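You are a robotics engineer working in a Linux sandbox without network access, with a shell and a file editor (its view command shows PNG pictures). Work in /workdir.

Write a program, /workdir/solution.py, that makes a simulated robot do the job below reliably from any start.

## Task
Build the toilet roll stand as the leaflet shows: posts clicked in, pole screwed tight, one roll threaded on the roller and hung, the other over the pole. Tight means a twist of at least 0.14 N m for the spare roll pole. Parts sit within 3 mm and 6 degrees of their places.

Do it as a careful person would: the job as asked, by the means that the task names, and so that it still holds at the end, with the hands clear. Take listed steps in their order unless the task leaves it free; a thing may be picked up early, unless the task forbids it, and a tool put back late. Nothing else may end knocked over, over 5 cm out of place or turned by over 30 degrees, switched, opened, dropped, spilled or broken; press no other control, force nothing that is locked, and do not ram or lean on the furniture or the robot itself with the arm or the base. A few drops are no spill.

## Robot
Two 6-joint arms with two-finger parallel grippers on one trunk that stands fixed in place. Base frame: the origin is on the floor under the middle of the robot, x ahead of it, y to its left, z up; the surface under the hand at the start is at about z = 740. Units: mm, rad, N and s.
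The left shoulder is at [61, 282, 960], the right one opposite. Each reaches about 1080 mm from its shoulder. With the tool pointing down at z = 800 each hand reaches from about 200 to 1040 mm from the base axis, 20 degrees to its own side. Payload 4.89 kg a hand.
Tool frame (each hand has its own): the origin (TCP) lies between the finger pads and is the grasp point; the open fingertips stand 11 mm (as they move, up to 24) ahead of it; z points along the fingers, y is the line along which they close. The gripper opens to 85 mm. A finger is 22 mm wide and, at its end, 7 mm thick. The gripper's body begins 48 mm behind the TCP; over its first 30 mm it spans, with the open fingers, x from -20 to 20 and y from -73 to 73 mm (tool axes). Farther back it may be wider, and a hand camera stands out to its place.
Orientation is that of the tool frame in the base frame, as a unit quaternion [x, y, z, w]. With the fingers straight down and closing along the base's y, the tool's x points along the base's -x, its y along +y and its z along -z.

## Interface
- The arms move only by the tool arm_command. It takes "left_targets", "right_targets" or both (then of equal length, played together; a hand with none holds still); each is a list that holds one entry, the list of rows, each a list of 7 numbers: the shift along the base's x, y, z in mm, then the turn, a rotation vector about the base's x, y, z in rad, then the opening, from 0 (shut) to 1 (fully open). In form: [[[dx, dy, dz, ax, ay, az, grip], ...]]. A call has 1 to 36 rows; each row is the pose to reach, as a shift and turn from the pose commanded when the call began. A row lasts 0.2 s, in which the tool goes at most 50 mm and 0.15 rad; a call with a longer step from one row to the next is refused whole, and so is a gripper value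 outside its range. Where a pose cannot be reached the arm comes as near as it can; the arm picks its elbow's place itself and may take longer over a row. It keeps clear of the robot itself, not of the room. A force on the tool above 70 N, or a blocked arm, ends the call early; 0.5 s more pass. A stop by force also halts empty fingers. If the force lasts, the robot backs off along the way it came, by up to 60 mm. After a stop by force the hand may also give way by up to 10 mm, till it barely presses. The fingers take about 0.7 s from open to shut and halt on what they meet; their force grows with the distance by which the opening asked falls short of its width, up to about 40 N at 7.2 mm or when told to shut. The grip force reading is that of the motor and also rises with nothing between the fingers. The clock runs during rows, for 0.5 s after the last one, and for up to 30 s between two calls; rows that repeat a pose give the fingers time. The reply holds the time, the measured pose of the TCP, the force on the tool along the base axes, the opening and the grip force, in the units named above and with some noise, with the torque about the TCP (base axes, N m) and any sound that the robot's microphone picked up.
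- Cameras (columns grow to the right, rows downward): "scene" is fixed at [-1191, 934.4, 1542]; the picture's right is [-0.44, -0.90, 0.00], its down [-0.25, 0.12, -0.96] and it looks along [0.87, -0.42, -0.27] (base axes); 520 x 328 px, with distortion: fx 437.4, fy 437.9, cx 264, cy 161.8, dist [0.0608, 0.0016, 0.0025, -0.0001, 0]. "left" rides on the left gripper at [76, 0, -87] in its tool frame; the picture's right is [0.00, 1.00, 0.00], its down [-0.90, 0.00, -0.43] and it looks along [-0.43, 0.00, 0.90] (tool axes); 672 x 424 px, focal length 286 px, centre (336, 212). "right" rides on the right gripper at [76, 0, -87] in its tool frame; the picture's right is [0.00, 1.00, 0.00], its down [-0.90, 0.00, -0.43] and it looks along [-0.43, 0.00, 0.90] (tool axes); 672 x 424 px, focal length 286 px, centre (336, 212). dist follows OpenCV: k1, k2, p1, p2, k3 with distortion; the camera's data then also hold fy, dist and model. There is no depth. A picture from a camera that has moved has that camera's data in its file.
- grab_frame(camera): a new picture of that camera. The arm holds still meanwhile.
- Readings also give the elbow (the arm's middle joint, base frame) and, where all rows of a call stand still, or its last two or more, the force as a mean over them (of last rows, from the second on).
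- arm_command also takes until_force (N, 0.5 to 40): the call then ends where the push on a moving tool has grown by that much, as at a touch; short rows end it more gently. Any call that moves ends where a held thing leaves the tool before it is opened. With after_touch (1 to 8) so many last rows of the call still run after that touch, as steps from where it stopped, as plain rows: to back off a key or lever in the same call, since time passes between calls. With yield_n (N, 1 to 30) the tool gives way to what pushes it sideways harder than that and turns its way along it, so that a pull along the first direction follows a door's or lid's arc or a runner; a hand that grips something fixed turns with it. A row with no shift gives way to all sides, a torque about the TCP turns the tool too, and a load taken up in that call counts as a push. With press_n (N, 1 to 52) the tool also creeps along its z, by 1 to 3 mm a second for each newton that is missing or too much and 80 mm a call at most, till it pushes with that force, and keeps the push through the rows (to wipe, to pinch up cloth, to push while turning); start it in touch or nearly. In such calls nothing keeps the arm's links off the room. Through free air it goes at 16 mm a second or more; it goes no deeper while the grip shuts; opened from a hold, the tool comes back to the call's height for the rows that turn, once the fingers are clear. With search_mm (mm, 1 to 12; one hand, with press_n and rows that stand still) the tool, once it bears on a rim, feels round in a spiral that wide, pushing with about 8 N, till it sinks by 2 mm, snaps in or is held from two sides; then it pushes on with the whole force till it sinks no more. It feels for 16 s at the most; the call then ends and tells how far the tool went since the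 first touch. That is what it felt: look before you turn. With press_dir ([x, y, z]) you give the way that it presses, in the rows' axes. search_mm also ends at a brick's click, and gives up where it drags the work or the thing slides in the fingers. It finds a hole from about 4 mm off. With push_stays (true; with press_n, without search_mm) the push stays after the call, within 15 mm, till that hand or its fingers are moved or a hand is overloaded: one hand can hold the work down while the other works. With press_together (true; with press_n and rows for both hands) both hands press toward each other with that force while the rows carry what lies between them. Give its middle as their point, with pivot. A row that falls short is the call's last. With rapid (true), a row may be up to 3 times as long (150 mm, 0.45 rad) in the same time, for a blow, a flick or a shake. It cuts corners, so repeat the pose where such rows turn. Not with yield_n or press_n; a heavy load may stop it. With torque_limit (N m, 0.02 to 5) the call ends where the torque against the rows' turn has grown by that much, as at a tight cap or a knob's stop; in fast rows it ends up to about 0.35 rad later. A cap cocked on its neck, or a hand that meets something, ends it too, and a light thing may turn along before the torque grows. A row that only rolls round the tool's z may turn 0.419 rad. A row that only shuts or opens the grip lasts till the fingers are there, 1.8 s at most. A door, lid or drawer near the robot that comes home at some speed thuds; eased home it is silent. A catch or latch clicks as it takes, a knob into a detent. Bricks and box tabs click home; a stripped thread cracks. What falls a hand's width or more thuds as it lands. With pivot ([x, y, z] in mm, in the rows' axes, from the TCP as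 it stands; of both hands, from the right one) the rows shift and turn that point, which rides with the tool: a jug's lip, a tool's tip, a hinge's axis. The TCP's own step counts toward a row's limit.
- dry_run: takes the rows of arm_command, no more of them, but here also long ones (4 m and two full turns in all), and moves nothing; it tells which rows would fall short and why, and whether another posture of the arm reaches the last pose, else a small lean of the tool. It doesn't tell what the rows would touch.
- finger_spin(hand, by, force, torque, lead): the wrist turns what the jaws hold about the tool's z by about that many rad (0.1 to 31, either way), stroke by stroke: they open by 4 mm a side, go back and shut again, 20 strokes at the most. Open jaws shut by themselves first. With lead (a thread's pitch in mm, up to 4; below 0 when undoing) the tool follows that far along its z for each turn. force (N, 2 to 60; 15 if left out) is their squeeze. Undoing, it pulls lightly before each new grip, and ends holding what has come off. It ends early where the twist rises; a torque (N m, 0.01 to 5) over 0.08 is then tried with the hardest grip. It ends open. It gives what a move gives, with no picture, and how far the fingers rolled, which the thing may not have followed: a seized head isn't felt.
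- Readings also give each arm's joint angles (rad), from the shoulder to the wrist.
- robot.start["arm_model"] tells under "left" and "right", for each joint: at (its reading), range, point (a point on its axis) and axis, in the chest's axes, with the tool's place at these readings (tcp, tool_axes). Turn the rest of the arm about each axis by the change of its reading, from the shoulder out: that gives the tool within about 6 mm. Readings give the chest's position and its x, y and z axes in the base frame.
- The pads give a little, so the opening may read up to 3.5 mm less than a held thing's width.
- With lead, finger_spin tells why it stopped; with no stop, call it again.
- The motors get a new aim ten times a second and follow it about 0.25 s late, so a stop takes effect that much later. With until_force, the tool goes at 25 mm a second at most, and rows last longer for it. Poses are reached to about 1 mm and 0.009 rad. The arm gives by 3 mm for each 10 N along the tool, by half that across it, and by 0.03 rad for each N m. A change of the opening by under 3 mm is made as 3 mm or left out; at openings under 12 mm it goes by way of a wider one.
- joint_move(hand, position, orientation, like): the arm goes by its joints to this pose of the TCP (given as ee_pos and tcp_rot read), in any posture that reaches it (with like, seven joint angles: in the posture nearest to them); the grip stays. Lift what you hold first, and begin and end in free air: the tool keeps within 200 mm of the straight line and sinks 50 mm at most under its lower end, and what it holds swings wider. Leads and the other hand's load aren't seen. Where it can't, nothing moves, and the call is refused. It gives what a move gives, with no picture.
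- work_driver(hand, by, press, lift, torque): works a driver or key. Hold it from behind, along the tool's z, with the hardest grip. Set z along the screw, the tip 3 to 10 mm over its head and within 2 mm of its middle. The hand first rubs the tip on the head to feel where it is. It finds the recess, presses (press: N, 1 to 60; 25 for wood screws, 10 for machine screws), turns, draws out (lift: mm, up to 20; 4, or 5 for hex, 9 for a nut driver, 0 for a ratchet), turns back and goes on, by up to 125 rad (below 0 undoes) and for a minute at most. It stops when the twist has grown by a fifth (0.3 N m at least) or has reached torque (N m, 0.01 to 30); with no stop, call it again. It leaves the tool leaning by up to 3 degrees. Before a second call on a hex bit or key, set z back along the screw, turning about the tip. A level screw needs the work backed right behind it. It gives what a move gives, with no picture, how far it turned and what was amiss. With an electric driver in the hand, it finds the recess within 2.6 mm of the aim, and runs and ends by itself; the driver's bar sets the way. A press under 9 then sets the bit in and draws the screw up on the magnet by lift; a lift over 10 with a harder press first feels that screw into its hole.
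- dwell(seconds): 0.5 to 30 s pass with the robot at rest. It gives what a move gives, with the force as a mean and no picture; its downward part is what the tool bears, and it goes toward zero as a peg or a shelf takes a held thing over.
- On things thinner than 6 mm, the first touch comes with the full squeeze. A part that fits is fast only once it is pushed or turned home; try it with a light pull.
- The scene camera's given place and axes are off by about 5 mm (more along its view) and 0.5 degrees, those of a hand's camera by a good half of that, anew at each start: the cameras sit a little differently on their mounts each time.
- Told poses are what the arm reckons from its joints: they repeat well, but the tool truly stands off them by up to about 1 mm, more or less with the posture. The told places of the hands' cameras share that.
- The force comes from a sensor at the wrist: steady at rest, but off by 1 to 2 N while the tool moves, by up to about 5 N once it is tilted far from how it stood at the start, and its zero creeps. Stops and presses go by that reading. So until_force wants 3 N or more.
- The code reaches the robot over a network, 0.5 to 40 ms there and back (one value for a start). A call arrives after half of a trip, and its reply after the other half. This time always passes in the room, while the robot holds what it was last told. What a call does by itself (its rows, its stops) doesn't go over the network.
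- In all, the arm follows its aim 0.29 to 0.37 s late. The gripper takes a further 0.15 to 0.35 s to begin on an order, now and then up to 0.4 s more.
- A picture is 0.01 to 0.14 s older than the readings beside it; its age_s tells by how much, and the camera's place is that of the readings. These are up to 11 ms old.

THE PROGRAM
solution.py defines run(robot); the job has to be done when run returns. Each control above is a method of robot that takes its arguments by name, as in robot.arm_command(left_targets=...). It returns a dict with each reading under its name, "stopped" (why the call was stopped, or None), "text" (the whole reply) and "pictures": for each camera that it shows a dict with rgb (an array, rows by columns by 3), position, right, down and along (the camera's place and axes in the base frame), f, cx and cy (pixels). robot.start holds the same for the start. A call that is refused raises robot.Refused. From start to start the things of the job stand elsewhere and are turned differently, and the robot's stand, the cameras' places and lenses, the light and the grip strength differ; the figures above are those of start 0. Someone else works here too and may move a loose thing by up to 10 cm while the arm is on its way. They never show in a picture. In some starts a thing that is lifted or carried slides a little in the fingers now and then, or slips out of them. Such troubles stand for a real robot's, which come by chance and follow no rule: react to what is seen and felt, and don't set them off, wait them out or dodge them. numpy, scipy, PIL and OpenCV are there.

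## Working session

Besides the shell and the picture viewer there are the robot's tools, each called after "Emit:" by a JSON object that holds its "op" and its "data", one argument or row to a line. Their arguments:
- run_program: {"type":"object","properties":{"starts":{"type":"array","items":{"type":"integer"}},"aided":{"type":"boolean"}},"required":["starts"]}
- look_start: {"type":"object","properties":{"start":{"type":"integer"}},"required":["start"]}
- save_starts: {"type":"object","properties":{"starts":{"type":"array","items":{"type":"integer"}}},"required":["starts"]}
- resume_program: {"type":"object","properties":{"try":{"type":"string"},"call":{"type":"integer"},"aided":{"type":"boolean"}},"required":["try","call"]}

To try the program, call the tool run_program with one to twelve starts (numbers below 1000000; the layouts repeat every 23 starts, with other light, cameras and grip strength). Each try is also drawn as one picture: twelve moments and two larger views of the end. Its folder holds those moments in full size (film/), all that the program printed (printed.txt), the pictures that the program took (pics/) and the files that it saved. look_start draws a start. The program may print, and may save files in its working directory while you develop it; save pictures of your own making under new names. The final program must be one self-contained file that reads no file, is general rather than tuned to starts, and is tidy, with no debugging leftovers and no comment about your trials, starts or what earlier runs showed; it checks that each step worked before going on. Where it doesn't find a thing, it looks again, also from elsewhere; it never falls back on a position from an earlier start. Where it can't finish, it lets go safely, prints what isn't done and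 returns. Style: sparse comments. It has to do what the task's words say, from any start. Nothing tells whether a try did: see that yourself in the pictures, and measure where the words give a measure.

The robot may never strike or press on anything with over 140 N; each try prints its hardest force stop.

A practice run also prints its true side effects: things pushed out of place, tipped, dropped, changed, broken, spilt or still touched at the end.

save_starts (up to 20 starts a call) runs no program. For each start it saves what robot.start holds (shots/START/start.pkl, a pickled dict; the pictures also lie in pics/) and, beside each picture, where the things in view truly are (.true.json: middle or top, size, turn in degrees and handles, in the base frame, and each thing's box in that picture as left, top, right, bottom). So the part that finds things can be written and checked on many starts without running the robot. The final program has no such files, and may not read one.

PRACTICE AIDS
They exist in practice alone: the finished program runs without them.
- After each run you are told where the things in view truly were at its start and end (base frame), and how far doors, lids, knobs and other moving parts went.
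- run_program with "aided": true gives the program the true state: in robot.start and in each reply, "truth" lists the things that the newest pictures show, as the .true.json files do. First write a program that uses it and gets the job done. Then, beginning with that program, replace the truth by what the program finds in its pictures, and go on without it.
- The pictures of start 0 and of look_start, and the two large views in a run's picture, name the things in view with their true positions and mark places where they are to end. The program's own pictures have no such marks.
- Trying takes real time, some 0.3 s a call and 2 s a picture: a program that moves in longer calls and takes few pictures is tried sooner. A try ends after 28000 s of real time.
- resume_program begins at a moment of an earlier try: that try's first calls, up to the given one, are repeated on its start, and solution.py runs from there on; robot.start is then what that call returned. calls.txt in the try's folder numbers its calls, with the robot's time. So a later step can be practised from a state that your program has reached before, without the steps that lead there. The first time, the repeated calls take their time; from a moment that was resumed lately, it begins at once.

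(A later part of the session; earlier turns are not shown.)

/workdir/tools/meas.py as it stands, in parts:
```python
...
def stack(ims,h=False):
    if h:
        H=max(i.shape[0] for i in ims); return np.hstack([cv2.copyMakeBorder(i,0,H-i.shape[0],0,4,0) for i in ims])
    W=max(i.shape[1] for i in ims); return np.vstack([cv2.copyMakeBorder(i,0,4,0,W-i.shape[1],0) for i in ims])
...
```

```bash
mkdir -p /workdir/src; cd /workdir/src; cat > a_geom.py <<'EOF'
"""Builds the toilet roll stand: rosettes, posts, pole, hung roll, spare roll. Units: mm, rad, N."""
import itertools
from collections import namedtuple

import cv2
import numpy as np
from scipy.spatial.transform import Rotation

X, Y, Z = np.eye(3)
DEG = np.pi / 180
TABLE = 740.0
SIDE = {'left': 1.0, 'right': -1.0}


class Setback(Exception):
    """A step did not work out and may be tried again."""


# ---------------------------------------------------------------- poses

def unit(v):
    return v / np.maximum(np.linalg.norm(v, axis=-1, keepdims=True), 1e-9)


def heading(angle):
    return np.array([np.cos(angle), np.sin(angle), 0.0])


def bearing(v):
    return np.arctan2(v[1], v[0])


def turn(rotvec):
    return Rotation.from_rotvec(rotvec).as_matrix()


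def rotvec(R):
    return Rotation.from_matrix(R).as_rotvec()


def frame(z, x):
    z = unit(z)
    x = unit(x - z * (x @ z))
    return np.c_[x, np.cross(z, x), z]


def pose(p=(0, 0, 0), R=np.eye(3)):
    T = np.eye(4)
    T[:3, :3], T[:3, 3] = R, p
    return T


def shifted(T, d):
    T = np.array(T)
    T[..., :3, 3] += d
    return T


def backed(T, distance):
    return shifted(T, -distance * T[..., :3, 2])


def turned(T, rv, about):
    return shifted(pose(R=turn(rv)) @ shifted(T, -about), about)


def to_world(T, points):
    return points @ np.swapaxes(T[..., :3, :3], -1, -2) + T[..., None, :3, 3]


def to_local(T, points):
    return (points - T[:3, 3]) @ T[:3, :3]


def gap(A, B):
    """Distance and angle between two poses."""
    return np.linalg.norm(A[:3, 3] - B[:3, 3]), np.linalg.norm(rotvec(A[:3, :3] @ B[:3, :3].T))


def line(A, B, step=20.0, angle_step=0.1, winding=0):
    """Poses after A up to B. The turn about the vertical is kept apart, so that level things stay level."""
    D = B[:3, :3] @ A[:3, :3].T
    yaw = np.arctan2(D[1, 0] - D[0, 1], D[0, 0] + D[1, 1]) + 2 * np.pi * winding
    lean = rotvec(turn(-yaw * Z) @ D)
    way = B[:3, 3] - A[:3, 3]
    count = int(np.ceil(max(np.linalg.norm(way) / step, np.hypot(yaw, np.linalg.norm(lean)) / angle_step, 1)))
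    t = np.arange(1, count + 1)[:, None] / count
    poses = np.tile(A, (count, 1, 1))
    poses[:, :3, :3] = turn(t * yaw * Z) @ turn(t * lean) @ A[:3, :3]
    poses[:, :3, 3] += t * way
    return poses


# ---------------------------------------------------------------- shapes

def outside(excess):
    return np.linalg.norm(np.maximum(excess, 0), axis=-1) + np.minimum(excess.max(axis=-1), 0)


def spaced(a, b, step):
    return np.linspace(a, b, int(np.ceil(np.linalg.norm(np.subtract(b, a)) / step)) + 1)


class Box:
    def __init__(self, xs, ys, zs):
        self.lo, self.hi = np.array([sorted(xs), sorted(ys), sorted(zs)], float).T

    def distance(self, p):
        return outside(np.maximum(self.lo - p, p - self.hi))

    def skin(self, step):
        grid = np.stack(np.meshgrid(*[spaced(a, b, step) for a, b in zip(self.lo, self.hi)]), -1).reshape(-1, 3)
        return grid[self.distance(grid) > -1e-6]


class Round:
    """A cylinder, cone or tube along z."""

    def __init__(self, zs, radius, top=None, bore=0.0, x=0.0):
        self.zs, self.radii, self.bore, self.axis = zs, (radius, top or radius), bore, x * X

    def distance(self, p):
        rho = np.hypot(p[..., 0] - self.axis[0], p[..., 1])
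        across = rho - np.interp(p[..., 2], self.zs, self.radii)
        if self.bore:
            across = np.maximum(across, self.bore - rho)
        return outside(np.stack([across, np.maximum(self.zs[0] - p[..., 2], p[..., 2] - self.zs[1])], -1))

    def ring(self, z, radius, step):
        a = np.linspace(0, 2 * np.pi, 4 * int(np.ceil(np.pi / 2 * radius / step)), endpoint=False)
        return self.axis + np.c_[radius * np.cos(a), radius * np.sin(a), np.full(len(a), z)]

    def skin(self, step):
        rings = [(z, np.interp(z, self.zs, self.radii)) for z in spaced(*self.zs, step)]
        rings += [(z, r) for z, outer in zip(self.zs, self.radii) for r in spaced(self.bore, outer, step)[:-1] if r]
        return np.vstack([self.ring(z, r, step) for z, r in rings])


BASE_TOP = TABLE + 20
SOCKETS, STUD = (-138.0, -2.0), 100.0
SOCKET_TOP, STUD_TOP, POST_SEAT, ROLLER_SEAT = 18.0, 14.0, 53.0, 90.0
POLE_HEIGHT, BALL = 154.0, 13.5
ROLL_RADIUS, ROLL_HALF, CORE, BARREL = 54.0, 51.0, 20.5, 11.5
POST_DIP = 6 * DEG

# Each part's z is its axis; the base's x points to its stud.
SHAPES = {
    'base': [Box((-175, 175), (-70, 70), (-20, 0)), Round((0, STUD_TOP), 3.8, x=STUD)]
            + [Box((x - 8, x + 8), (-10, 10), (0, SOCKET_TOP)) for x in SOCKETS],
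    'rosette': [Round((0, 6), 27, bore=14), Round((6, 16), 27, 17, bore=14)],
    'post': [Box((-5, 5), (-7, 7), (-51, -36)), Round((-36, -32.5), 15), Round((-32.5, -27), 15, 8),
             Round((-27, 24), 8), Box((-6, 6), (-10.5, 10.5), (24, 33)),
             Box((-6, 6), (5, 11), (33, 51)), Box((-6, 6), (-5, -11), (33, 51))],
    'pole': [Round((0, 127), 11), Round((127, 134), 4, 11.8), Round((134, 140.5), 11.8, BALL),
             Round((140.5, 147), BALL, 11.8), Round((147, 154), 11.8, 4)],
    'roller': [Round((-62, 62), BARREL), Round((-76, -62), 3.5), Round((62, 76), 3.5)],
    'roll': [Round((-ROLL_HALF, ROLL_HALF), ROLL_RADIUS, bore=CORE)],
}


class Thing:
    def __init__(self, kind, T, solids=None):
        self.kind, self.T, self.solids = kind, T, solids or SHAPES[kind]
        self.skin = np.vstack([solid.skin(12.0 if kind in SHAPES else 60.0) for solid in self.solids])
        self.size = np.linalg.norm(self.skin, axis=1).max()
        self.fitted = False

    @property
    def at(self):
        return self.T[:3, 3]

    @property
    def axis(self):
        return self.T[:3, 2]

    def distance(self, points, T=None):
        local = to_local(self.T if T is None else T, points)
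        return np.min([solid.distance(local) for solid in self.solids], axis=0)


def resting(kind, xy, yaw, lying):
    """The pose of a part at rest on the table; a lying part's axis points along yaw."""
    if not lying:
        return pose([*xy, TABLE + (ROLL_HALF if kind == 'roll' else 0)], turn(yaw * Z))
    height = {'post': 11.3, 'pole': 11.0, 'roller': BARREL, 'roll': ROLL_RADIUS}[kind]
    rise = {'post': -np.tan(POST_DIP), 'pole': (BALL - 11) / 140}.get(kind, 0.0)
    return pose([*xy, TABLE + height], frame(heading(yaw) + rise * Z, Z))


def distance_to(points, things, within=60.0):
    """The distance of each point from the nearest thing, cut off at `within`."""
    d = np.full(points.shape[:-1], within, float)
    for thing in things:
        near = np.linalg.norm(points - thing.at, axis=-1) < thing.size + within
        if near.any():
            d[near] = np.minimum(d[near], thing.distance(points[near]))
    return d


# ---------------------------------------------------------------- the arm

def shoulder(hand):
    return np.array([60.0, 420.0 * SIDE[hand], 960.0])


def posture(hand, T):
    """For tool poses: the slack to the nearest joint limit, the last joint's angle and balls around the links."""
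    side, z = SIDE[hand], T[:, :3, 2]
    wrist = T[:, :3, 3] - 242 * z - shoulder(hand)
    radius = np.maximum(np.hypot(wrist[:, 0], wrist[:, 1]), 140)
    swing = np.arctan2(wrist[:, 1], wrist[:, 0]) + side * np.arcsin(132.7 / radius)
    out = np.c_[np.cos(swing), np.sin(swing), 0 * swing]
    across = np.cross(Z, out)
    link = np.cross(z, across)
    spread, link = np.linalg.norm(link, axis=1), unit(link)
    inner = wrist - 100 * link
    u, v = (inner * out).sum(1), inner[:, 2]
    bend = np.arccos(np.clip((u * u + v * v - 425 ** 2 - 392 ** 2) / (2 * 425 * 392), -1, 1))
    lift = np.arctan2(u, v) - np.arctan2(392 * np.sin(bend), 425 + 392 * np.cos(bend))
    pitch = lift + bend + np.arctan2(link[:, 2], (link * out).sum(1))
    spin = np.arctan2((T[:, :3, 1] * link).sum(1), -(T[:, :3, 0] * link).sum(1))
    slack = np.min([bend - 0.22, 2.6 - bend, 3.0 - abs(spin), spread - 0.3, 4.6 - pitch, pitch + 1.0,
                    1.0 - abs(swing), lift + 1.0], axis=0)
    forearm = u[:, None] * out + v[:, None] * Z
    elbow = 425 * (np.sin(lift)[:, None] * out + np.cos(lift)[:, None] * Z)
    balls = [wrist, inner, (inner + forearm) / 2] + [forearm + t * (elbow - forearm) for t in (0, 0.15, 0.3, 0.5)]
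    return slack, spin, np.stack(balls, 1) + shoulder(hand)


LINK_RADIUS = 68.0


def fingertip(width):
    """How far the fingertips stand ahead of the TCP."""
    return np.sqrt(57.15 ** 2 - (width / 2 - 4.9) ** 2) - 32.04


def hand_balls(width):
    """Points and radii, in the tool frame, that cover the hand."""
    tip, pad, knuckle = fingertip(width), width / 2, 63 + width / 8.5
    half = [(x, pad + y, tip - back, 0) for x in (-11, 0, 11)
            for back, thick in ((0, 7), (10, 14), (19, 14), (28, 14), (37, 16)) for y in (0, thick)]
    for x in (-12, 12):
        half += [(x, y, tip - 54, 8) for y in (pad + 10, pad + 24)]
        half += [(x, (pad + 16 + knuckle) / 2, tip / 2 - 55, 8), (x, knuckle - 8, -56, 9), (x, knuckle - 8, -74, 9)]
    half += [(0, 12, -68, 22), (0, 36, -68, 22), (-42, 14, -102, 24)]
    middle = [(0, 0, z, 47) for z in (-105, -135, -165, -195)] + [(76, 0, -94, 24), (55, 0, -110, 22)]
    balls = np.vstack([half, np.array(half) * [1, -1, 1, 1], middle])
    return balls[:, :3], balls[:, 3]


def clearance(hand, poses, width, things, load=None):
    """For each tool pose, how far hand, arm and load stay off the table and the things; below 0 if out of reach."""
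    slack, _, links = posture(hand, poses)
    points, radii = hand_balls(width)
    if load is not None:
        points, radii = np.vstack([points, load]), np.r_[radii, np.zeros(len(load))]
    points = np.concatenate([to_world(poses, points), links], axis=1)
    radii = np.r_[radii, np.full(links.shape[1], LINK_RADIUS)]
    room = np.minimum(distance_to(points, things, LINK_RADIUS + 40), points[..., 2] - TABLE + 2.5) - radii
    return np.where(slack > 0, room.min(axis=1), -100.0)


def route(hand, start, goal, width, things, load=None):
    """Legs of a free path from start to goal, or None."""
    ends = np.array([start, goal])
    floor = np.minimum(clearance(hand, ends, width, things, load) - 1, 16)

    def free(leg, first):
        poses = np.concatenate([[first], leg])
        slack, spin, _ = posture(hand, poses)
        if slack[1:].min() <= 0 or abs(np.diff(spin)).max() > 1:
            return False
        away = np.linalg.norm(leg[:, None, :3, 3] - ends[:, :3, 3], axis=-1)
        wanted = np.minimum((floor + 0.15 * away).min(axis=1), 16)
        return (clearance(hand, leg, width, things, load) >= wanted).all()

    def raised(T, height, pull):
        return shifted(T, max(height - T[2, 3], 0) * Z + pull * unit((shoulder(hand) - T[:3, 3]) * [1, 1, 0]))

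    detours = [[]] + [[raised(start, height, first), raised(goal, height, second)]
                      for first, second in ((0, 0), (50, 50), (0, 120), (120, 0), (120, 120), (220, 220))
                      for height in (0, 860, 900, 950, 1000, 1060, 1130)]
    upright = [pose([x, 300 * SIDE[hand], 1060], frame(-Z, heading(np.pi + yaw)))
               for x in (620, 500) for yaw in (0, 1.5, -1.5)]
    detours += [[raised(start, height, pull), middle, raised(goal, height, pull)] for middle in upright
                for height in (900, 1000) for pull in (0, 80)]
    for stops in detours:
        legs, stops = [], [start, *stops, goal]
        for A, B in zip(stops, stops[1:]):
            distance, angle = gap(A, B)
            if distance + 100 * angle < 0.05:
                continue
            winding = next((w for w in ((0, 1, -1) if angle > 0.05 else (0,)) if free(line(A, B, winding=w), A)), None)
            if winding is None:
                break
            legs.append((B, winding))
        else:
            return legs
    return None


# ---------------------------------------------------------------- grips

# G: the tool in the part's frame once shut. twist: how far shutting turns the part about the vertical.
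Grip = namedtuple('Grip', 'G width opening cost twist', defaults=(0.0,))
Plan = namedtuple('Plan', 'hand grip goal cost')


def leaning(corner, up, toward, tilt, width, camera_ahead):
    """The tool pose whose fingers lean `toward`, tilted from -up, with their lowest corner at `corner`."""
    z = toward * np.sin(tilt) - up * np.cos(tilt)
    ahead = toward * np.cos(tilt) + up * np.sin(tilt)
    return pose(corner + 11 * ahead - fingertip(width) * z, frame(z, ahead if camera_ahead else -ahead))


def lead(tilt, depth):
    """How far the middle of the pads' sunk part lies ahead of their lowest corner."""
    return min(11.0, depth / np.tan(2 * tilt + 1e-6))


def around(count):
    return [heading(a) for a in np.arange(count) * 2 * np.pi / count]


def rosette_grips():
    return [Grip(leaning(1.8 * Z - lead(tilt, 3) * way, Z, way, tilt, 54, ahead), 54, opening,
                 tilt + 0.3 * ahead + (opening < 70) * 0.5)
            for tilt in np.array([0, 25, 38, 50]) * DEG for way in around(24) for ahead in (False, True)
            for opening in (76, 65)]


def post_grips():
    return [Grip(leaning(Z - 7.5 * X, X, -Z, tilt * DEG, 16, True), 16, opening, cost + (opening < 30) * 0.5)
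            for tilt, cost in ((45, 0), (38, 0.3), (53, 0.4)) for opening in (38, 27)]


def roller_grips():
    return [Grip(leaning(63.5 * end * Z - 8.1 * X, X, -end * Z, 12 * DEG, 23, False), 23, opening, (opening < 40) * 0.5)
            for end in (1, -1) for opening in (45, 35)]


def pole_grips(pole):
    if pole.axis[2] < 0.7:
        return [Grip(leaning(96 * Z - 7.5 * X, X, -Z, tilt * DEG, 22, True), 22, 44, cost)
                for tilt, cost in ((45, 0), (55, 0.3))]
    return ([Grip(leaning(123 * Z - 11 * way, Z, way, 0, 27, False), 27, 50, 0) for way in around(24)]
            + [Grip(leaning(84 * Z - 3 * way, Z, way, tilt, 22, False), 22, 50, tilt + 1)
               for tilt in np.array([32, 45]) * DEG for way in around(24)])


def roll_grips(roll, tilts):
    """One finger in the core and one outside, at either end."""
    grips = []
    for end, side, (tilt, depth), sense, ahead in itertools.product((1, -1), around(24), tilts, (1, -1), (False, True)):
        level = roll.axis[2] * end > 0.7 or abs(roll.axis[2]) < 0.7 and abs((roll.T[:3, :3] @ side)[2]) < 0.1
        if level:
            way, up = sense * np.cross(Z, side), end * Z
            middle = min(11.0, (min(22 * np.cos(tilt), depth / np.tan(tilt + 1e-6)) - depth * np.tan(tilt)) / 2)
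            corner = (ROLL_HALF - depth) * up + 36 * side - middle * way
            grips.append(Grip(leaning(corner, up, way, tilt, 35, ahead), 35, 48, tilt + 0.3 * ahead))
    return grips


def rod_grips(rod):
    """Grips for merely moving a lying post, pole or roller; askew ones turn it as they shut."""
    width, station = {'post': (16, -2), 'pole': (22, 70), 'roller': (23, 0)}[rod.kind]
    point = (rod.at + station * rod.axis) * [1, 1, 0] + (TABLE + 3.3) * Z
    point[2] = max(point[2], (rod.at + station * rod.axis)[2] - 8.5)
    grips = []
    for tilt, twist, sense, ahead in itertools.product(np.array([0, 25, 40, 52]) * DEG, (0, 15, -15, 30, -30, 42, -42),
                                                       (1, -1), (False, True)):
        way = sense * heading(bearing(rod.axis) + twist * DEG)
        tool = leaning(point - lead(tilt, 8) * way, Z, way, tilt, width, ahead)
        G = np.linalg.inv(turned(rod.T, twist * DEG * Z, tool_grip_point(tool, width))) @ tool
        for extra, cost in ((22, 0), (12, 0.5)):
            grips.append(Grip(G, width, width + extra + 0.7 * abs(twist), tilt + abs(twist) / 15 + cost, twist * DEG))
    return grips


def tool_grip_point(tool, width):
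    return tool[:3, 3] + (fingertip(width) - 9) * tool[:3, 2]


def grip_pose(T, grip):
    tool = T @ grip.G
    return turned(tool, grip.twist * Z, tool_grip_point(tool, grip.width)) if grip.twist else tool
EOF
```

```text
(no output)
```

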